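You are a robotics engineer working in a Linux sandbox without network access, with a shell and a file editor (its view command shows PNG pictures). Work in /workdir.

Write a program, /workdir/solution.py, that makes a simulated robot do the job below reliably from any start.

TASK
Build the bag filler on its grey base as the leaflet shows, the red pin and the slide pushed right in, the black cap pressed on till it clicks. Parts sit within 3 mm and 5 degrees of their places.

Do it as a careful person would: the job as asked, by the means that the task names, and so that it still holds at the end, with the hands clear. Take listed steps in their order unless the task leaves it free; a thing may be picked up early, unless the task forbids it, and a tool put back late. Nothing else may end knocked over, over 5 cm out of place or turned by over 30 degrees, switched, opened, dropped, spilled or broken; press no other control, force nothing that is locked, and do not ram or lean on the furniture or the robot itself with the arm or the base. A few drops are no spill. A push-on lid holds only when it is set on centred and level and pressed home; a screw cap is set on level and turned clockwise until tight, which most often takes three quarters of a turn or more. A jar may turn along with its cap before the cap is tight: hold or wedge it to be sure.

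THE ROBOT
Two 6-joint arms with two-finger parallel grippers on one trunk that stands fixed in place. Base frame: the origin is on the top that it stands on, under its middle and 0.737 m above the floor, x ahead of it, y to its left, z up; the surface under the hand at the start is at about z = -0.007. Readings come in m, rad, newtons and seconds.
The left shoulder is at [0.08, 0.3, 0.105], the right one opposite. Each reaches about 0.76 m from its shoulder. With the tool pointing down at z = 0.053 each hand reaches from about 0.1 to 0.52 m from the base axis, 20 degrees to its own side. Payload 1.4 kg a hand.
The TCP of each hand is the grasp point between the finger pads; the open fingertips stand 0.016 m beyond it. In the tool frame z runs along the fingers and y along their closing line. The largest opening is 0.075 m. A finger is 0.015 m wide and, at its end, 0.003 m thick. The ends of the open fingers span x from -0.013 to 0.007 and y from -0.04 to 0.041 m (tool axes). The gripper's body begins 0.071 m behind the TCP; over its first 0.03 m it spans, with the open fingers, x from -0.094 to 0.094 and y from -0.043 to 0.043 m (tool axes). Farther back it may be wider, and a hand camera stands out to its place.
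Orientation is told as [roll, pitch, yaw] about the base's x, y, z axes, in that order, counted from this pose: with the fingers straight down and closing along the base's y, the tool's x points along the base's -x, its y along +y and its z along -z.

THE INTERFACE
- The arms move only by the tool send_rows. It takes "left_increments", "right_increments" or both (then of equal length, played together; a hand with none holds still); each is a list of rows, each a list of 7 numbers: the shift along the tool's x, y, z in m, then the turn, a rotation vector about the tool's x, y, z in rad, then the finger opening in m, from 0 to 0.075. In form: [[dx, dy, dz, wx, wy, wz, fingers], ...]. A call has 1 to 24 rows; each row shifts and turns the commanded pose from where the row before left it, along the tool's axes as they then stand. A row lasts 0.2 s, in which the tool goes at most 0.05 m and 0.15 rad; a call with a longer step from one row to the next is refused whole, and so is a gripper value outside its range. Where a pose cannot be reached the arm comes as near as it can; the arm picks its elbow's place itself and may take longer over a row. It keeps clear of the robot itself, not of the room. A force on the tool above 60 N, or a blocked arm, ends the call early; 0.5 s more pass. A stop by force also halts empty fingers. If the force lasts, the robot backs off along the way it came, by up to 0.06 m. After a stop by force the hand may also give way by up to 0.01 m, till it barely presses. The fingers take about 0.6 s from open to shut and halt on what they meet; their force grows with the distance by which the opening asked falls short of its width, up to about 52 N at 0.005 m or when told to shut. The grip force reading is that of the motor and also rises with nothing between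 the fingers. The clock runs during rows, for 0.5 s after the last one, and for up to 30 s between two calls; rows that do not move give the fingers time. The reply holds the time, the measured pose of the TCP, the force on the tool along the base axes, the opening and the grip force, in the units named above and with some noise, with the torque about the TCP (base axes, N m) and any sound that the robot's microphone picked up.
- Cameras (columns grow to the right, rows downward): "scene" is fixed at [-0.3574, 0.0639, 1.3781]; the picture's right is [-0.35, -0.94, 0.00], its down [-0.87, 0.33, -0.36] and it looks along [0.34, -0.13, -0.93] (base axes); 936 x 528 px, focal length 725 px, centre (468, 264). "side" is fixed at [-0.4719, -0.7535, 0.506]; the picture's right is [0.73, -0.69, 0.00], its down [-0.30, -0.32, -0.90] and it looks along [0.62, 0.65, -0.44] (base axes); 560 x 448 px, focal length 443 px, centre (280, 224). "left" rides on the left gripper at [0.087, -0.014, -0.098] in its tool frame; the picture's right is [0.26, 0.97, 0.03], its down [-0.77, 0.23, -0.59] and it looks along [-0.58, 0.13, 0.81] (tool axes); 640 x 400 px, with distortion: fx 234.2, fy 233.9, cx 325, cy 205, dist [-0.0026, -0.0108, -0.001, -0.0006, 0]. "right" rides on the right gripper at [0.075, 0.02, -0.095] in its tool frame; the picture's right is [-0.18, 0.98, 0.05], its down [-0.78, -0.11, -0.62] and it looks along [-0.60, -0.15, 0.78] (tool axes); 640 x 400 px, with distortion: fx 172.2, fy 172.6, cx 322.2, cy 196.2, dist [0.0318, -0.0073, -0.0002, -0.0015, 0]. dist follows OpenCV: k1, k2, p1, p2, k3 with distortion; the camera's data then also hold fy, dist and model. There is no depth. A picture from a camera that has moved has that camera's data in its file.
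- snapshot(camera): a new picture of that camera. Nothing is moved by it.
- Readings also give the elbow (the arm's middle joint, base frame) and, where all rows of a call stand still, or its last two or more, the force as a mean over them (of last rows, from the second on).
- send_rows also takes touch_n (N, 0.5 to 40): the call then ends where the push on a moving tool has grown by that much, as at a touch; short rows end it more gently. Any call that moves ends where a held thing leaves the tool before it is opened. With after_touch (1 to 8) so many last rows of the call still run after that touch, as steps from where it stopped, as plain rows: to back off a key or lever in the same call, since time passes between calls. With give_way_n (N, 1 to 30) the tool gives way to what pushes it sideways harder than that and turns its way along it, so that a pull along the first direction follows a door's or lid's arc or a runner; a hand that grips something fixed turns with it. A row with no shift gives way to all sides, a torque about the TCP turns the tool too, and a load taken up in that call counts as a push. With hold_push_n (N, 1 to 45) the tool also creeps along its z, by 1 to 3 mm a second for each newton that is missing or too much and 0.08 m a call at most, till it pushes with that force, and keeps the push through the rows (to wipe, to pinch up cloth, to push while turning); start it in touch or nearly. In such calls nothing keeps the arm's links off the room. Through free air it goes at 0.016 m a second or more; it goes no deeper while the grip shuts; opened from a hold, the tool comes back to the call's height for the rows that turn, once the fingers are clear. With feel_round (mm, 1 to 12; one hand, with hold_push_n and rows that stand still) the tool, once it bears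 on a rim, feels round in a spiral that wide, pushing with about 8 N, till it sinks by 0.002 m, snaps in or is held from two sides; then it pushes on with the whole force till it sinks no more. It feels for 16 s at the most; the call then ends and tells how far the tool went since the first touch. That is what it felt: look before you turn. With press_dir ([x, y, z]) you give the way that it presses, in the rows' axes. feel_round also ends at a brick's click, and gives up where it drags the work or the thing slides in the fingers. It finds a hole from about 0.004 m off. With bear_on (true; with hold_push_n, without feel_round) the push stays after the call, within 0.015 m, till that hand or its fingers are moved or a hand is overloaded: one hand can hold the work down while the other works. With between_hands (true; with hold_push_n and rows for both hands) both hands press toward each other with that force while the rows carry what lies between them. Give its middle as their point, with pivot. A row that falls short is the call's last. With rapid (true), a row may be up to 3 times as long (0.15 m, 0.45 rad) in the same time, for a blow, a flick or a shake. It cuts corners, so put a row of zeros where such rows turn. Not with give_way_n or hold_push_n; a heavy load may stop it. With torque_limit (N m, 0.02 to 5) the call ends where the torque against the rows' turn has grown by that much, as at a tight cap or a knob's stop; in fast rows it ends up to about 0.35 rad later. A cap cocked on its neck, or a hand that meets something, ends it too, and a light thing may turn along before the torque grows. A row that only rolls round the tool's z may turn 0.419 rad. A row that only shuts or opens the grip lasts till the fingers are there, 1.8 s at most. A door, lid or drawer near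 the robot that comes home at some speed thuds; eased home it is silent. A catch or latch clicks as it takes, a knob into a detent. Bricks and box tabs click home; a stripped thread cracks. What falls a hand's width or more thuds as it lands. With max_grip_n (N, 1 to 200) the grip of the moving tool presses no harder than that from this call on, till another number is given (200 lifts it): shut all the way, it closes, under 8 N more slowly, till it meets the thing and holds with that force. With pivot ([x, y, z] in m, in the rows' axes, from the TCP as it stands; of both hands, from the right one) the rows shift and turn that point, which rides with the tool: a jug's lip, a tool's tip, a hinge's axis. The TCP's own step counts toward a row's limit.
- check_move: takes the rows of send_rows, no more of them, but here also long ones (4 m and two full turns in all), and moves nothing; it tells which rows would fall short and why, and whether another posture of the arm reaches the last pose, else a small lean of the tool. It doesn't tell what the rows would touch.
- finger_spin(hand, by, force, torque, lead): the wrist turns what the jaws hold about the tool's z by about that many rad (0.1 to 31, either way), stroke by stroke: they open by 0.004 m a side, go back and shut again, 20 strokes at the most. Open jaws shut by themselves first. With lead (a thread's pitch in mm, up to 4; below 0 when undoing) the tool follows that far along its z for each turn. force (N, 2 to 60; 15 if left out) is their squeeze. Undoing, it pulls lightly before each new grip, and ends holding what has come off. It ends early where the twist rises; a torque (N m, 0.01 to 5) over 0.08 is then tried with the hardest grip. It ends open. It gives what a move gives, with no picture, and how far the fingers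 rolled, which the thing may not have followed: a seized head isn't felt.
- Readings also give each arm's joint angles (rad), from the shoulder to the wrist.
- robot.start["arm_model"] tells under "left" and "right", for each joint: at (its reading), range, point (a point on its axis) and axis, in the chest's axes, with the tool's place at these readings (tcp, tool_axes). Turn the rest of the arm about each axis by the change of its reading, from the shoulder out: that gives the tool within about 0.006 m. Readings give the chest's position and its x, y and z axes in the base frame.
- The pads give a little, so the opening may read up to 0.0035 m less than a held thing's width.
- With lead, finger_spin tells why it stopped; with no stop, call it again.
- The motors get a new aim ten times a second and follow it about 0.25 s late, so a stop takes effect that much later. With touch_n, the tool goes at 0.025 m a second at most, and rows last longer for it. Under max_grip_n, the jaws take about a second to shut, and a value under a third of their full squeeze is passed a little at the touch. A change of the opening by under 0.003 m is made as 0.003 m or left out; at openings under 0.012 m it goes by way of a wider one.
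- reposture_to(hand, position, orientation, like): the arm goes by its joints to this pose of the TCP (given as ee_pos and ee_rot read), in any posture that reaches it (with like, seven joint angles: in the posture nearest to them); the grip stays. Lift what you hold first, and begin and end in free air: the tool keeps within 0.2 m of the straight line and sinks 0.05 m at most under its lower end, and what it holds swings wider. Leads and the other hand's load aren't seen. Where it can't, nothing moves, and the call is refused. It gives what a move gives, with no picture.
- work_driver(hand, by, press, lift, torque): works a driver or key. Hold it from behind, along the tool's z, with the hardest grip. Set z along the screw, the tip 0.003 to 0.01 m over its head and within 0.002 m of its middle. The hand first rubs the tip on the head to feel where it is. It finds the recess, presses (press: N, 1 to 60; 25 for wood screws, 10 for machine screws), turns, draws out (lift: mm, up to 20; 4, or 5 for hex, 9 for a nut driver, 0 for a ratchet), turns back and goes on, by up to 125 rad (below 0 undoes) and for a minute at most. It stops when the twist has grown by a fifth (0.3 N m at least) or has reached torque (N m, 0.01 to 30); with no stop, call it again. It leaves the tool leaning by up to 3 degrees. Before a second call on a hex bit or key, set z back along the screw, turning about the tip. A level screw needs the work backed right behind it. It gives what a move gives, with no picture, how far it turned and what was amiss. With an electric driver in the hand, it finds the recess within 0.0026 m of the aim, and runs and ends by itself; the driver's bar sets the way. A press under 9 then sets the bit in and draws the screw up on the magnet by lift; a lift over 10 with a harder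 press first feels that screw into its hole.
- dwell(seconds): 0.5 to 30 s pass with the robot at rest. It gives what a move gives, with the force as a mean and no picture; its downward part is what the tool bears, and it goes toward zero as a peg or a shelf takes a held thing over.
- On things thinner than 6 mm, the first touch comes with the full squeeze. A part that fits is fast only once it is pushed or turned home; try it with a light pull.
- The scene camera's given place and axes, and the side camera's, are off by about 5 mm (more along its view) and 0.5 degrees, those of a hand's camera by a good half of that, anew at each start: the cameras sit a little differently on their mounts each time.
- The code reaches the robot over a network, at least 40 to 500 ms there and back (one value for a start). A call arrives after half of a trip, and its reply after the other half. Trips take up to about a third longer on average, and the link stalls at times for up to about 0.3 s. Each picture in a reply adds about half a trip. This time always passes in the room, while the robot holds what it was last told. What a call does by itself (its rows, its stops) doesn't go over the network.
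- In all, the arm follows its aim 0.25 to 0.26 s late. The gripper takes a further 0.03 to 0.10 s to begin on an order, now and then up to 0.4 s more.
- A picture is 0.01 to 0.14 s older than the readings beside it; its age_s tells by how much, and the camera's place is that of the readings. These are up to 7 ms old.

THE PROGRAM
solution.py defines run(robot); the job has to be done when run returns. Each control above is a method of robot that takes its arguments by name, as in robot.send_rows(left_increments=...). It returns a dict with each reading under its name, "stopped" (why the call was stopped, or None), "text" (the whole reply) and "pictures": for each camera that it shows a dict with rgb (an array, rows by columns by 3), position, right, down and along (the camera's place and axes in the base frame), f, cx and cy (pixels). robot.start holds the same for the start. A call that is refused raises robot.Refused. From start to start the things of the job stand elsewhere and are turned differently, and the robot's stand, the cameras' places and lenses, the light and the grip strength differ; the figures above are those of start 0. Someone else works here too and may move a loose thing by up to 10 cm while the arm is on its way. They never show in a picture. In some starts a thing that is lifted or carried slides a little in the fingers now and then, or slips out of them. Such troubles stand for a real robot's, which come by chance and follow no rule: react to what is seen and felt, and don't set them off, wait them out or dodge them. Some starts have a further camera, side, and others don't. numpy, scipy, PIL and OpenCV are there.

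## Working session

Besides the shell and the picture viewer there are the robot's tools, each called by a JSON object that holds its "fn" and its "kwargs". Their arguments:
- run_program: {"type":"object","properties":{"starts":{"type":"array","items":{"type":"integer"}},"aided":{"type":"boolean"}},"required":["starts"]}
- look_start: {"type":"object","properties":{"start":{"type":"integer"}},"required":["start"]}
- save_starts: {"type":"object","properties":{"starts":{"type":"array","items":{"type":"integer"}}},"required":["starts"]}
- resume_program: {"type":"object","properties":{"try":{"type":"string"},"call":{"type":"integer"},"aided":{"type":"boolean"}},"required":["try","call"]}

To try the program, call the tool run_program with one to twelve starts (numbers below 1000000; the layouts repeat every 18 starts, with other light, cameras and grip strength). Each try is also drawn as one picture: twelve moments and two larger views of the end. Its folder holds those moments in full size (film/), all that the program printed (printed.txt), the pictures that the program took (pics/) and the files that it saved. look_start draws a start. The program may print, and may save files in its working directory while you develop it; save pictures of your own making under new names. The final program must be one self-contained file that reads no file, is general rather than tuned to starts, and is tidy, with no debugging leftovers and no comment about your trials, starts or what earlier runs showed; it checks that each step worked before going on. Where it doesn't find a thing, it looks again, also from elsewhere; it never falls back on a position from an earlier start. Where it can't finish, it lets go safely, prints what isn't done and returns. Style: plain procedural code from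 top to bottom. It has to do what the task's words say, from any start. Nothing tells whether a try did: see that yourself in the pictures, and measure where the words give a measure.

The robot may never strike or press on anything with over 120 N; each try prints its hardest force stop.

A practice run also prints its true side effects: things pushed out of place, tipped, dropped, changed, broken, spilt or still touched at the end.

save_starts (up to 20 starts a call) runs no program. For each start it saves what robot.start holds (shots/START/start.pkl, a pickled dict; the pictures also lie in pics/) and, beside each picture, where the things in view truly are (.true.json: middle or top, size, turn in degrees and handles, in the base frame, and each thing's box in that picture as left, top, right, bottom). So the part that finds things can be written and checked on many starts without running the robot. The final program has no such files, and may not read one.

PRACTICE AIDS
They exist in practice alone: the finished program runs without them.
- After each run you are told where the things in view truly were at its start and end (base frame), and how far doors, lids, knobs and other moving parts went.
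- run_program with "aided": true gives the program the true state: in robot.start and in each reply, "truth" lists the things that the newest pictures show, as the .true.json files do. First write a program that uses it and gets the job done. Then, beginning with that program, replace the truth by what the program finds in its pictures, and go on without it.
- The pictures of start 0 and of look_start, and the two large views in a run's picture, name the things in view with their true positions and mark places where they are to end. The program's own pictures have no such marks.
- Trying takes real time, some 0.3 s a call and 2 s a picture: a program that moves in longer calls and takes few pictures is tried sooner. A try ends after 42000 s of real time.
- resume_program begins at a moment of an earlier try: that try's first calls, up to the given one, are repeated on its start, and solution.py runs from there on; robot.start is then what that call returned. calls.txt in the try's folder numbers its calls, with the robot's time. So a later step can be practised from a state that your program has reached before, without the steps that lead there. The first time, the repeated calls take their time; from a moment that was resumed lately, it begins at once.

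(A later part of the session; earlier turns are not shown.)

```bash
cd /workdir; wc -l dev/p*.py; ls runs | tail -30
```

```text
    10 dev/p0_head.py
   198 dev/p10_find.py
   133 dev/p10b_survey.py
   342 dev/p11_steps.py
    56 dev/p12_main.py
   193 dev/p1_solids.py
    82 dev/p2_parts.py
    60 dev/p3_arm.py
    50 dev/p3a_cam.py
   157 dev/p4_world.py
   152 dev/p5_fit.py
   128 dev/p6_room.py
   176 dev/p7_move.py
    82 dev/p8_look.py
   211 dev/p9_grips.py
  2030 total
007_start1
009_start3
010_start3
011_start3
012_start3
013_start3
014_start3
015_start3
016_start0
016_start10
017_start1
017_start11
017_start13
017_start15
017_start17
017_start2
017_start24
017_start4
017_start5
017_start7
017_start8
017_start9
018_start3
019_start3
020_start3
021_start0
021_start1
021_start15
021_start9
022_start3
```

```bash
cd /workdir/dev; cat p2_parts.py p6_room.py
```

```text
# ---------------------------------------------------------------- the things, in mm, each in its own frame

UP, DOWN = np.array([0.0, 0, 1]), np.array([0.0, 0, -1])


DISH_QUARTER = [np.array([(0, 0, 0), (41, 0, 0), (41, 20, 0), (37, 24, 0), (0, 24, 0),
                          (0, 0, 4), (44.6, 0, 4), (44.6, 21.5, 4), (38.5, 27.6, 4), (0, 27.6, 4)])] + [
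    np.array([(x - inner * (x > 0), y - inner * (y > 0), z) for x, y in ends for inner in (0, 1) for z in (4, 19.9)])
    for ends in (((0, 27.6), (38.5, 27.6)), ((38.5, 27.6), (44.6, 21.5)), ((44.6, 21.5), (44.6, 0)))]


def dish_edges(height, inset, facing):
    """The dish's rounded outline at one height; it faces outward where no other way is given."""
    radius, edges = 9.7 - inset, []
    for quarter, (x, y) in enumerate(((1, 1), (-1, 1), (-1, -1), (1, -1))):
        edges.append(ring((35.3 * x, 18.3 * y, height), radius, 2, 2, quarter * np.pi / 2, (quarter + 1) * np.pi / 2))
    for s in (-1, 1):
        edges.append(line((35.3 * s, (inset - 28) * s, height), (-35.3 * s, (inset - 28) * s, height))[:2])
        edges.append(line(((45 - inset) * s, 18.3 * s, height), ((45 - inset) * s, -18.3 * s, height))[:2])
    return [(edge, unit(edge[0] * [1, 2, 0]) if facing is None else facing) for edge in edges]


def finger(side):
    """A finger, with its inner face at y = 0."""
    blade = [(-6, 0, 16), (6.5, 0, 16), (-6, 2.5, 16), (6.5, 2.5, 16), (-45, 0, -34), (6.7, 0, -14), (6.7, 7.5, -14),
             (-29, 7.5, -14), (6.7, 0, -34), (6.7, 15, -34), (-45, 13, -34)]
    root = [(-45, 0, -34), (6.7, 0, -34), (6.7, 15, -34), (-45, 13, -34), (7, 22.5, -51), (7, 28, -62), (7, 3, -62),
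            (-70, 0, -62), (-70, 26, -62), (-60, 0, -52)]
    edges = [((-5.4, 0, 16), (-45.6, 1.3, -33.6)), ((6.5, 1.6, 16), (6.7, 7.1, -14)),
             ((6.7, 7.1, -14), (7.1, 22.2, -51.2)), ((7.1, 22.2, -51.2), (1.2, 28.1, -61)),
             ((-5.4, 0, 16), (6.5, 1.6, 16))] + [((1.2, 28.1, -61), (6.5, 5.1, -63.2))] * (side < 0)
    flip = np.array([1, side, 1])
    return solid([blade * flip, root * flip], plain=True,
                 marks=[(line(a * flip, b * flip, 2.5), (20, 0, -20)) for a, b in edges])


SHEET = [(-210, -96, 0), (210, -96, 0), (210, 52, 263), (-210, 52, 263)]
BODY = {
    "base": solid([box(-84.5, 84.5, -81.5, 81.5, 0.8, 11.2)] + frame(-55, 35, 10.3, 10.3, 5.5, 12, 60)
                  + frame(20, -42, 46, 29, 3, 12, 15.3), spacing=3,
                  marks=[(ring((-55, 35 + 15.8 * s, 34), 3.6, 1), (0, s, 0)) for s in (-1, 1)]),
    "dish": solid([slab * s for s in ((1, 1, 1), (-1, 1, 1), (1, -1, 1), (-1, -1, 1)) for slab in DISH_QUARTER],
                  plain=True, marks=dish_edges(20, 0.3, UP) + dish_edges(1.7, 1.7, None)),
    "column": solid([box(-10, 10, -10, 10, 0, 158), box(-15, 15, -15, 15, 100.6, 107.2)],
                    [(0, 0, [(0, 158), (5, 158), (5, 168), (0, 168)])],
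                    marks=[(ring((0, 10 * s, 22), 3.6, 1), (0, s, 0)) for s in (-1, 1)]),
    "pin": solid(turned=[(0, 0, [(0, 0), (9, 0), (9, 15.3), (2.8, 15.3), (2.8, 50), (1, 54), (0, 54)])], spacing=1.5),
    "head": solid(frame(0, 0, 10.2, 10.2, 5.2, 22.2, 60)
                  + [box(15.4, 42.6, -9, 9, 22.2, 50), box(42.6, 108, -45, 47, 22.2, 31.8),
                     box(42.6, 50.3, -45, 47, 31.8, 52.5), box(100.3, 108, -45, 47, 31.8, 52.5),
                     box(63, 87.6, -45, -38.5, 0, 22.2), box(63, 87.6, -57, -45, 0, 7)],
                  [(75.3, -77.2, [(17.8, 0), (26, 0), (26, 7), (17.8, 7)])]
                  + [(75.3 + x, 0, [(0, 52.5), (2.3, 52.5), (2.3, 62), (0, 64)]) for x in (-28.8, 28.8)], spacing=2.5),
    "cap": solid(turned=[(0, 0, [(0, 0), (14, 0), (14, 12), (11.6, 14), (0, 14)])], spacing=1.5),
    "spout": solid(turned=[(0, 0, [(14, 0), (16, 0), (16, 34), (27, 34), (27, 54), (24, 54), (24, 44.3), (14, 34.5)])]),
    "slide": solid([box(-24.2, 24.2, -45.6, 69, 0, 20.4), box(-29, 29, -57, -45.6, 0, 20.4),
                    box(-13.3, 13.3, -56.6, -45.6, 20.4, 42)],
                   marks=[(ring((0, 0, 20.4), 17.6), UP), (ring((0, 0, 0), 17.6), DOWN)]),
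    "cover": solid([box(-36, 36, -30, 30, 0, 5.1)], [(0, 0, [(21.5, 5.1), (23.6, 5.1), (23.6, 22), (21.5, 22)])],
                   marks=[(ring((x, 0, 5.1), radius), UP) for x, radius in ((0, 18.9), (-28.7, 2.8), (28.7, 2.8))]),
    "hopper": solid(turned=[(0, 0, [(18.4, 0), (20.2, 0), (20.2, 23.5), (48, 58), (48, 84), (45.3, 84), (45.3, 59.6), (18.4, 24.2)])],
                    spacing=3),
    "lid": solid(turned=[(0, 0, [(0, 0), (42, 0), (42, 6.3), (49, 6.3), (49, 9.5), (9.5, 10), (9.9, 28), (0, 28)])],
                 spacing=2.5),
    "board": solid([box(-110, 110, -140, 140, 0, 8), box(-54, 56, -21, 39, 8, 30), box(-82, -60, -108, -78, 8, 22)]
                   + frame(-71, 103, 10.8, 10.8, 7.2, 8, 30), spacing=6),
    "leaflet": solid([np.array([(x, y, z) for x in (-210, 210) for y, z in ((-96, 0), (52, 263), (96, 0))], float)],
                     marks=[(line(a, b, 5), (0, -9, 4)) for a, b in zip(SHEET, SHEET[1:] + SHEET[:1])], plain=True, spacing=10),
}
WEIGHT = {"column": 2.5, "head": 8.0, "slide": 1.3, "cover": 0.6, "hopper": 0.8, "dish": 0.6}
FINGER = {side: finger(side) for side in (-1, 1)}
PALM = solid([box(-96, 8, -50, 50, -92, -62), box(-77, -11, -33, 33, -200, -92)], plain=True, spacing=10)
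CAMERA = solid([box(-20, 20, -20, 20, -25, 15)], plain=True, spacing=10)
ARM_LINKS = [solid([box(*sides)], plain=True, spacing=10) for sides in (
    (-40, 55, -42, 42, -110, 35), (-35, 35, -44, 44, -30, 295), (-40, 275, -35, 35, 20, 95), (-30, 105, -35, 35, -35, 75))]
STAND = [(solid(blocks, turned, plain=True, spacing=20), np.eye(4)) for blocks, turned in (
    ([], [(0, 0, [(0, -10), (54, -10), (54, 50), (42, 55), (42, 115), (0, 115)])]),
    ([np.vstack([box(-28, 18, -22, 22, 100, 101), box(-180, -128, -22, 22, 540, 541)])], []),
    ([box(-170, -55, -60, 60, 600, 715), box(-180, -128, -22, 22, 540, 600)], []),
    *[([np.vstack([box(18, 102, y - 110, y + 110, -10, 8), box(20, 100, y - 45, y + 45, 8, 60)])], []) for y in (-300, 300)])]


# ---------------------------------------------------------------- room to move

def balls(radius, centres):
    return np.c_[np.array(centres, float), np.full(len(centres), radius)] * MM


LINK_BALLS = {1: balls(52, [(0, 0, z) for z in range(130, 280, 45)]),
              2: balls(48, [(x, 0, 55) for x in range(0, 250, 49)]),
              3: balls(46, [(35, 0, 10), (74, 0, 0), (74, 0, 40)])}
PALM_BALLS = np.vstack([balls(20, [(x, y, -76) for x in (-80, -56, -32, -8) for y in (-32, 0, 32)]),
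                        balls(38, [(-44, 0, z) for z in (-105, -130, -155)])])
BAY = solid([box(-900, -500, -900, 500, -50, 900), box(-900, 1200, 105, 500, -50, 900),
             box(590, 1200, -125, 105, -50, 280)], plain=True, spacing=100)
TABLE = solid([box(-2000, 2000, -2000, 2000, -500, 0)], plain=True, spacing=500)


def hand_balls(world, hand, opening):
    """Balls that cover the gripper and its camera, in the tool's frame."""
    camera = apply(world["mount"][hand], np.array([0, 0, -0.014])) / MM
    fingers = [FINGER[side]["skin"] / MM + [0, side * opening / MM / 2, 0] for side in FINGER]
    stalk = np.linspace(camera, (-11, 0, -135), 8)[1:]
    return np.vstack([PALM_BALLS, balls(18, [camera]), balls(11, stalk), balls(0, np.vstack(fingers))])


def held_by(world, hand):
    return next((name for name in BODY if world["parent"][name] == hand), None)


def surroundings(world, leave_out=()):
    """All that stands still, as (body, pose). The side wall of the leaflet's bay lies beyond all things."""
    things = placed(world, list(leave_out) + [held_by(world, hand) for hand in HANDS]) + STAND
    if known(world, "leaflet"):
        bay = where(world, "leaflet")
        middles = [apply(pose, body["middle"]) for body, pose in things]
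        things.append((BAY, bay @ shift(min(0.0, apply(inv(bay), middles)[:, 0].min() + 0.41), 0, 0)))
    return things + [(TABLE, where(world, "table"))]


def other_arm(world, hand):
    other = OTHER[hand]
    held = held_by(world, other)
    return (gripper(where(world, other), world["opening"][other]) + arm_links(world, other)
            + [(CAMERA, where(world, other + " camera"))] + ([(BODY[held], where(world, held))] if held else []))


def gaps(things, points, radii, far=0.05):
    """For each set of balls, the least gap to the things, up to far."""
    flat, reach = points.reshape(-1, 3), np.broadcast_to(radii, points.shape[:-1]).ravel()
    result, squares = np.full(len(flat), far), np.einsum("ij,ij->i", flat, flat)
    for body, pose in things:
        middle = apply(pose, body["middle"])
        near = np.flatnonzero(squares - 2 * flat @ middle + middle @ middle < (body["radius"] + reach + far) ** 2)
        if len(near):
            result[near] = np.minimum(result[near], distance(body, apply(inv(pose), flat[near])) - reach[near])
    return result.reshape(points.shape[:-1]).min(-1)


def floor_of(world):
    """The height that the hands keep over: that of the tallest thing whose place is in doubt."""
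    tops = [BODY[name]["corners"][:, 2].max() for name in world["doubtful"]]
    if "base" in world["doubtful"]:
        tops += [apply(inv(where(world, "base")) @ where(world, name), BODY[name]["corners"])[:, 2].max() for name in world["built"]]
    return where(world, "table")[2, 3] + max(tops, default=0.0)


def room(hand, joints, carried, things, floor=-np.inf):
    """For each row of joint angles, the least gap between the things and the arm with the balls that it carries."""
    links = link_poses(hand, joints)
    ends = apply(links[-1], carried[:, :3])
    points = np.concatenate([ends] + [apply(links[i], b[:, :3]) for i, b in LINK_BALLS.items()], 1)
    result = gaps(things, points, np.concatenate([carried[:, 3]] + [b[:, 3] for b in LINK_BALLS.values()]))
    for link, low, high, radius in ((0, -0.04, 0.0, 0.06), (1, 0.0, 0.264, 0.042)):
        local = (ends - links[link][:, None, :3, 3]) @ links[link][:, :3, :3]
        local[..., 2] -= np.clip(local[..., 2], low, high)
        result = np.minimum(result, (np.linalg.norm(local, axis=2) - carried[:, 3]).min(1) - radius)
    return np.minimum(result, (ends[..., 2] - carried[:, 3]).min(1) - floor)


def carried_by(world, hand, opening):
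    carried, held = hand_balls(world, hand, opening), held_by(world, hand)
    if held:
        carried = np.vstack([carried, balls(0, apply(world["value"][held], BODY[held]["skin"]) / MM)])
    return carried


def densely(start, end, step=0.02):
    return np.linspace(start, end, int(np.abs(end - start).max() / step) + 2)


def route(world, hand, goal, opening):
    """Corners of a free way, in joint angles, from where the arm is to the goal; None if none is found."""
    ends = np.array([true_joints(world, hand), goal])
    carried = carried_by(world, hand, max(opening, world["opening"][hand]))
    things, floor = surroundings(world) + other_arm(world, hand), floor_of(world) + 0.02
    tight, places = room(hand, ends, carried, things, floor) - 1.5 * MM, tool_pose(hand, ends)[:, :3, 3]

    def free(joints):
        away = np.linalg.norm(tool_pose(hand, joints)[:, None, :3, 3] - places, axis=2)
        return room(hand, joints, carried, things, floor) > np.minimum((tight + 0.12 * away).min(1), 0.018)

    if room(hand, ends, carried, things)[1] < -2.5 * MM:
        return None
    if free(densely(*ends, 0.04)).all():
        return ends
    for width in (0.5, 1.0, 1.5):
        share = np.clip(world["dice"].uniform(-0.4, 1.4, (160, 1)), 0, 1)
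        detour = world["dice"].normal([0, -0.3, -0.15, 0.1, 0, 0], [0.2, 0.3, 0.3, 0.3, 0.2, 0.2], (160, 6))
        nodes = ends[0] + share * (ends[1] - ends[0]) + width * detour * world["dice"].uniform(0.3, 1, (160, 1))
        nodes = nodes[joint_room(nodes - joint_error(world, hand)) > 0.05]
        nodes = np.vstack([ends, nodes[free(nodes)]])
        lengths, checked = np.linalg.norm((nodes[:, None] - nodes) * [1, 1, 1, .6, .6, .3], axis=2) ** 1.3 + 0.1, set()
        for _ in range(120):
            before = dijkstra(lengths, indices=1, return_predecessors=True)[1]
            way = [0]
            while before[way[-1]] >= 0:
                way.append(before[way[-1]])
            if way[-1] != 1:
                break
            for a, b in zip(way, way[1:]):
                if (a, b) not in checked and not free(densely(nodes[a], nodes[b], 0.04)).all():
                    lengths[a, b] = lengths[b, a] = np.inf
                    break
                checked.add((a, b))
            else:
                return nodes[way]
    return None
```

```bash
cd /workdir/dev; cat p9_grips.py p3_arm.py
```

```text
# ---------------------------------------------------------------- where each part goes and how it may be held

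def about_z(count):
    return turn(2, np.arange(count) * 2 * np.pi / count)


def grips(point, heading, width, most, cost=0.0, best=0, frame=np.eye(4)):
    """Ways to pinch a point (mm), closing along a heading in the frame's xy plane, tilted by up to most degrees."""
    level = shift(np.array(point) * MM) @ frame @ turn(2, np.radians(heading - 90)) @ turn(1, np.pi)
    return [{"pose": level @ turn(2, flip) @ turn(1, np.radians(tilt)) @ shift(0, 0, -depth * MM), "width": width * MM,
             "opening": min(75, width + spare) * MM, "cost": cost + extra + ((abs(tilt) - best) / 45) ** 2}
            for flip in (0, np.pi) for tilt in range(-most, most + 1, 8)
            for depth, spare, extra in ((8, 22, 0), (8, 13, 0.2), (11, 10, 0.7))]


def place(parent, origin, depth, symmetry, holds, axes=np.eye(4), way=UP, tip=0, lean=0, reach=0,
          sides=((1, 1, 0), (1, -1, 0), (-1, 1, 0), (-1, -1, 0)), push=((0, 0, 0), DOWN, 0), shorts=(0,)):
    """A part's pose on its parent and how it gets there; mm, degrees and newtons.

    It comes in against the way, over the depth. Its leading end lies at the height tip and enters leaning toward one
    of the sides, where its edge has that reach (below 0 for a sleeve). It is let go short of its place, by as little of
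    the shorts as there is room for, and then pushed home: at a point, in a direction and with a force."""
    return {"parent": parent, "pose": shift(np.array(origin) * MM) @ axes, "depth": depth * MM, "way": np.array(way),
            "turns": about_z(symmetry), "grips": sum(holds, []), "tip": UP * tip * MM, "lean": np.radians(lean),
            "reach": reach * MM, "sides": unit(np.array(sides, float)), "button": np.array(push[0]) * MM,
            "push": np.array(push[1], float), "force": push[2], "shorts": shift(-np.outer(shorts, push[1]) * MM)}


PARTS = {
    "dish": place("base", (20, -42, 12), 3.3, 2, [grips((x, 0, 15), 90, 56, 48, abs(x) / 40) for x in (0, -22, 22)]
                  + [grips((44.5, 0, 15), 0, 1, 48, 1.2), grips((0, 27.5, 15), 90, 1, 48, 1.2)], lean=4, reach=48),
    "column": place("base", (-55, 35, 12), 48, 2,
                    [grips((0, 0, 132), heading, 20, 80, best=25) for heading in (0, 90)]
                    + [grips((0, 0, 80), heading, 20, 96, 0.3, best=60) for heading in (0, 90)], lean=6, reach=14),
    "pin": place("base", (-55, 3.7, 34), 39, 36,
                 [grips((0, 0, z), 0, 18, 72, cost, 25, turn(0, np.pi / 2)) for z, cost in ((6, 0), (3, 0.2))],
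                 turn(0, -np.pi / 2), (0, -1, 0), tip=54, push=((0, 0, 0), UP, 2), shorts=(3, 6, 9, 12, 16, 20)),
    "head": place("column", (0, 0, 85), 51, 1,
                  [grips((0, 0, 62), 0, 30.8, 48), grips((0, 0, 48), 90, 30.8, 56, 0.5)]
                  + [grips((46.5, y, 45), 0, 7.7, 48, 1.5) for y in (-27, 27)] + [grips((104.2, -20, 45), 0, 7.7, 48, 2)],
                  tip=22.2, lean=6, reach=-14),
    "cap": place("column", (0, 0, 158), 10, 24, [grips((0, 0, 12), 90, 28, 48)], lean=6, reach=-6,
                 push=((0, 0, 14), DOWN, 48)),
    "spout": place("head", (75.3, -77.2, -27), 34, 24, [grips((0, 0, 46), 90, 54, 56)], lean=3, reach=16),
    "slide": place("head", (75.3, 0.6, 31.8), 20.7, 1, [grips((0, -51, 33), 90, 11, 48), grips((0, -51, 33), 0, 26.6, 48, 0.5)],
                   lean=4, reach=24, sides=((1, 0, 0), (-1, 0, 0)), push=((0, -57, 25), (0, 1, 0), 3), shorts=(5,)),
    "cover": place("head", (75.3, 0, 52.5), 11.5, 2, [grips((0, 0, 17.5), heading, 47.2, 48) for heading in range(0, 180, 20)]),
    "hopper": place("cover", (0, 0, 5.1), 17, 24, [grips((46.6, 0, 76), 0, 3, 56)], lean=3, reach=20),
    "lid": place("hopper", (0, 0, 78), 6, 24, [grips((0, 0, 22), 90, 20, 48)], lean=2, reach=43),
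}
BACK = shift(0, 0, -0.045)
HOVER = 0.02


def symmetry(name):
    return 4 if name == "column" else len(PARTS[name]["turns"]) if name in PARTS else 1


def rest_poses(name):
    """The ways in which the thing can lie on a level top, the upright one first."""
    body = BODY[name]
    if name not in PARTS:
        return [np.eye(4)]
    middle, downs = body["inside"].mean(0), [DOWN]
    faces = ConvexHull(body["corners"]).equations
    heights = -faces @ np.r_[middle, 1]
    for down, height in sorted(zip(faces[:, :3], heights), key=lambda face: face[1]):
        rocked = unit(down + 0.15 * unit(np.cross(down, np.random.default_rng(0).normal(size=(40, 3)))))
        steady_there = (((body["corners"] - middle) @ rocked.T).max(0) > height - 0.25 * MM).all()
        if steady_there and (apply(about_z(symmetry(name)), np.array(downs)) @ down).max() < 0.97:
            downs.append(down)
    poses = [pose_of(Rotation.align_vectors([DOWN], [down])[0].as_matrix()) for down in downs]
    return [shift(0, 0, -apply(pose, body["corners"])[:, 2].min()) @ pose for pose in poses]


def goal_of(world, name):
    """Where the part belongs; a parent that is not built yet counts as built."""
    parent = PARTS[name]["parent"]
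    below = where(world, parent) if parent in world["built"] else goal_of(world, parent)
    return below @ PARTS[name]["pose"]


def way_out(world, name):
    return where(world, "base")[:3, :3] @ PARTS[name]["way"]


def entries(world, name):
    """The poses in which the part may be let go at its place, the lifts that take it out of there, and their costs."""
    part, goal, way = PARTS[name], goal_of(world, name), way_out(world, name)
    poses = goal @ part["shorts"]
    out = (poses - goal)[:, :3, 3] @ way
    return poses, np.outer(part["depth"] - out + HOVER, way), (out / 0.011) ** 3


def usable_grips(world, name):
    """The part's grips in which nothing but the pads touches it."""
    def clear(grip):
        carried = hand_balls(world, "left", grip["width"] + 5 * MM)
        return gaps([(BODY[name], np.eye(4))], apply(grip["pose"], carried[:, :3]), carried[:, 3]) > 0.3 * MM
    return [grip for grip in PARTS[name]["grips"] if clear(grip)]


def blind(world, hand, name, holds):
    """For each grip, whether the hand's camera misses what lies before the part's leading end."""
    part, view = PARTS[name], view_of(world["robot"].start["pictures"][hand])
    before = part["tip"] - 0.025 * part["way"] @ part["pose"][:3, :3]
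    cameras = np.array([grip["pose"] for grip in holds]) @ world["mount"][hand]
    return ~in_picture(view, project(view, apply(inv(cameras), [before])[:, 0]))


def site(world, hand, name, holds, poses, lifts, prices, margin=0.08):
    """What it costs to hold the part in each grip at each pose, and to move it by its lift from there.

    Gives the costs by pose, grip and symmetric turn, as far as reach goes, and the tool poses."""
    tools = poses[:, None, None] @ PARTS[name]["turns"] @ np.array([grip["pose"] for grip in holds])[:, None]
    lifts, prices = np.broadcast_to(lifts, (len(poses), 3)), np.reshape(prices, (-1, 1, 1))
    joints = joints_for(hand, np.array([tools, tools @ BACK, shift(lifts[:, None, None]) @ tools])) - joint_error(world, hand)
    spare = joint_room(joints).min(0)
    strain = np.nan_to_num(joints[0] / [4, 3, 9, 9, 1.5, 3.5]) ** 2
    costs = np.where(spare > margin, prices + strain.sum(-1) + 3 * np.maximum(0.25 - spare, 0), np.inf)
    return {"costs": costs, "tools": tools, "poses": poses, "lifts": lifts, "checked": np.zeros(costs.shape, bool)}


def cramped(world, hand, name, grip, pose, tool, lift, things, margin=1 * MM):
    """The added cost of working there between the things: none where there is ample room, inf where none."""
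    stages = np.array([tool, tool @ shift(0, 0, -0.015), tool @ BACK, shift(lift) @ tool])
    carried, things = hand_balls(world, hand, grip["opening"]), things + arm_links(world, OTHER[hand])[:1]
    free = room(hand, joints_for(hand, stages), np.vstack([carried, hand_balls(world, hand, grip["width"])]), things)
    beside = gaps([(BODY[name], pose)], apply(stages[:3], carried[:, :3]), carried[:, 3]).min()
    raised = gaps([thing for thing in things if thing[0] is not TABLE], apply(stages[3], carried[:, :3]), carried[:, 3])
    if min(free.min(), beside) < margin:
        return np.inf
    return (max(0.0, 1 - min(raised, free[1]) / 0.012) ** 2 + max(0.0, 1 - beside / 0.006) ** 2
            + 1.5 * max(0.0, 1 - free.min() / 0.005) ** 2)


def free_spots(world, name):
    """Poses in which the part can be set down on free table between the arms, at all turns that differ."""
    body, things = BODY[name], surroundings(world, [name])[:-1]
    rest = rest_poses(name)[name in ("head", "pin")]
    spots = np.array([(x, y, 0) for x in np.arange(0.14, 0.47, 0.03) for y in np.arange(-0.21, 0.52, 0.03)])
    spots = spots[spots[:, 1] > world["rightmost"]]
    turns = turn(2, np.radians(np.arange(0, 359 / (len(PARTS[name]["turns"]) if name != "pin" else 1), 30)))
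    poses = shift(spots)[:, None] @ turns @ shift(-apply(rest, body["middle"]) * [1, 1, 0]) @ rest
    poses = where(world, "table") @ poses.reshape(-1, 4, 4)
    skin = apply(rest, np.vstack([body["skin"], body["inside"][:200]]))
    footprint = apply(inv(rest), thinned(np.vstack([skin, skin * [1, 1, 0]]), 0.015))
    poses = poses[gaps(things, apply(poses, footprint), 0.0) > 0.025]
    return poses[world["dice"].permutation(len(poses))[:160]]


def plan_carry(world, name, whim=0.0):
    """The best way to take the part to its place, or to a spot from which a new grip can take it there.

    Gives the hand, the grip, the symmetric turn of the part that goes with it, and the spot if there is one.
    Chance costs of up to the whim bring other grips into play."""
    holds, things = usable_grips(world, name), surroundings(world, [name])
    prices = np.array([grip["cost"] for grip in holds]) + world["dice"].uniform(0, whim, (len(HANDS), 1, len(holds)))
    prices[:, 0] += [1.2 * blind(world, hand, name, holds) for hand in HANDS]
    lift = UP * 0.05 if world["parent"][name] == "table" else entries(world, name)[1][0]
    stops = {"here": (where(world, name)[None], lift, 0), "spot": (free_spots(world, name), UP * 0.04, 0),
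             "there": entries(world, name)}
    sites = {(hand, key): site(world, hand, name, holds, *stop) for hand in HANDS for key, stop in stops.items()}
    hands = list(HANDS)
    for _ in range(8000):
        cost = {key: np.array([sites[hand, key]["costs"].min(2) for hand in hands]) for key in stops}
        entry, there = cost["there"].argmin(1), 1.5 * (cost["there"].min(1, keepdims=True) + prices)
        direct, first, second = cost["here"] + there, cost["here"] + cost["spot"] + prices, cost["spot"] + there
        by_spot = first.min((0, 2)) + second.min((0, 2)) + 3
        if direct.min() <= by_spot.min(initial=np.inf):
            h, _, g = np.unravel_index(direct.argmin(), direct.shape)
            total, visits = direct.min(), [(h, "there", entry[h, g], g), (h, "here", 0, g)]
        else:
            spot = by_spot.argmin()
            (h, g), (h2, g2) = (np.unravel_index(c[:, spot].argmin(), c[:, spot].shape) for c in (first, second))
            total = by_spot.min()
            visits = [(h2, "there", entry[h2, g2], g2), (h, "here", 0, g), (h2, "spot", spot, g2), (h, "spot", spot, g)]
        if not np.isfinite(total):
            return None
        for visit_hand, key, p, visit_grip in visits:
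            at = sites[hands[visit_hand], key]
            index = p, visit_grip, at["costs"][p, visit_grip].argmin()
            if not at["checked"][index]:
                at["checked"][index] = True
                at["costs"][index] += cramped(world, hands[visit_hand], name, holds[visit_grip], at["poses"][p],
                                              at["tools"][index], at["lifts"][p], things)
                break
        else:
            twist = PARTS[name]["turns"][sites[hands[h], "here"]["costs"][0, g].argmin()]
            return {"hand": hands[h], "grip": holds[g], "cost": total, "twist": twist, "lift": lift,
                    "spots": stops["spot"][0][[] if len(visits) == 2 else [spot]]}
    return None


def destination(world, name, plan, poses, lifts, prices=0):
    """The best of the poses for letting go of the part as it is now held, or None. Turns the part's frame to suit."""
    hand, grip, things = plan["hand"], {**plan["grip"], "pose": inv(world["value"][name])}, surroundings(world)
    at = site(world, hand, name, [grip], poses, lifts, prices, 0.02)
    for _ in range(300):
        index = np.unravel_index(at["costs"].argmin(), at["costs"].shape)
        if not np.isfinite(at["costs"][index]):
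            break
        if at["checked"][index]:
            world["value"][name] = world["value"][name] @ inv(PARTS[name]["turns"][index[2]])
            return poses[index[0]]
        at["checked"][index] = True
        at["costs"][index] += cramped(world, hand, name, grip, poses[index[0]], at["tools"][index],
                                      at["lifts"][index[0]], things, -1.5 * MM)
    return None


# ---------------------------------------------------------------- the arms
# Joints, from the shoulder: swing, shoulder, elbow, wrist pitch, wrist yaw, roll. All functions take batches.

HANDS = {"left": 1.0, "right": -1.0}
OTHER = {"left": "right", "right": "left"}
LOWEST = np.array([-2.55, -1.0, -1.53, -1.53, -1.53, -2.05])
HIGHEST = np.array([2.55, 2.05, 1.48, 1.53, 1.53, 2.05])
AXES = (2, 1, 1, 1, 2, 0)
LINKS = np.array([[0, 0, 0], [0.02, 0, 0], [0, 0, 0.264], [0.245, 0, 0.06], [0.074, 0, 0], [0, 0, 0]])
TOOL = pose_of([[0, 0, 1], [0, 1, 0], [-1, 0, 0]], [0.1663, 0, -0.044])


def shoulder(hand):
    return np.array([0.06, 0.3 * HANDS[hand], 0.105])


def link_poses(hand, joints):
    """Poses of the six links and of the tool."""
    poses = [shift(shoulder(hand))]
    for link, axis, angle in zip(LINKS, AXES, np.moveaxis(joints, -1, 0)):
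        step = np.tile(shift(link), np.shape(angle) + (1, 1))
        i, j = (axis + 1) % 3, (axis + 2) % 3
        step[..., i, i] = step[..., j, j] = np.cos(angle)
        step[..., j, i], step[..., i, j] = np.sin(angle), -np.sin(angle)
        poses.append(poses[-1] @ step)
    return poses[1:] + [poses[-1] @ TOOL]


def tool_pose(hand, joints):
    return link_poses(hand, joints)[-1]


def joints_for(hand, poses):
    """Joint angles that give these tool poses, elbow up; nan where the arm is too short."""
    last = poses @ inv(TOOL)
    x, y, z = np.moveaxis(last[..., :3, 3] - shoulder(hand), -1, 0)
    swing = np.arctan2(y, x)
    cos, sin = np.cos(swing)[..., None], np.sin(swing)[..., None]
    ahead, across = cos * last[..., 0, :] + sin * last[..., 1, :], cos * last[..., 1, :] - sin * last[..., 0, :]
    pitch = (np.arctan2(-last[..., 2, 0], ahead[..., 0]) + 1.6) % (2 * np.pi) - 1.6
    r, z = np.hypot(x, y) - 0.02 - 0.074 * np.cos(pitch), z + 0.074 * np.sin(pitch)
    upper, lower = LINKS[2, 2], np.linalg.norm(LINKS[3])
    with np.errstate(invalid="ignore"):
        bend = np.arccos((r * r + z * z - upper ** 2 - lower ** 2) / (2 * upper * lower))
    lean = np.arctan2(r, z) - np.arctan2(lower * np.sin(bend), upper + lower * np.cos(bend))
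    elbow = bend - np.arctan2(LINKS[3, 0], LINKS[3, 2])
    return np.stack([swing, lean, elbow, pitch - lean - elbow, np.arcsin(np.clip(across[..., 0], -1, 1)),
                     np.arctan2(-across[..., 2], across[..., 1])], -1)


def joint_room(joints):
    """How far the joint nearest to an end of its range is from it."""
    return np.nan_to_num(np.minimum(joints - LOWEST, HIGHEST - joints).min(-1), nan=-1.0)


def read_pose(reply, hand):
    axes = Rotation.from_euler("xyz", reply[hand + "_ee_rot"]).as_matrix() @ np.diag([-1, 1, -1])
    return pose_of(axes, reply[hand + "_ee_pos"])
```

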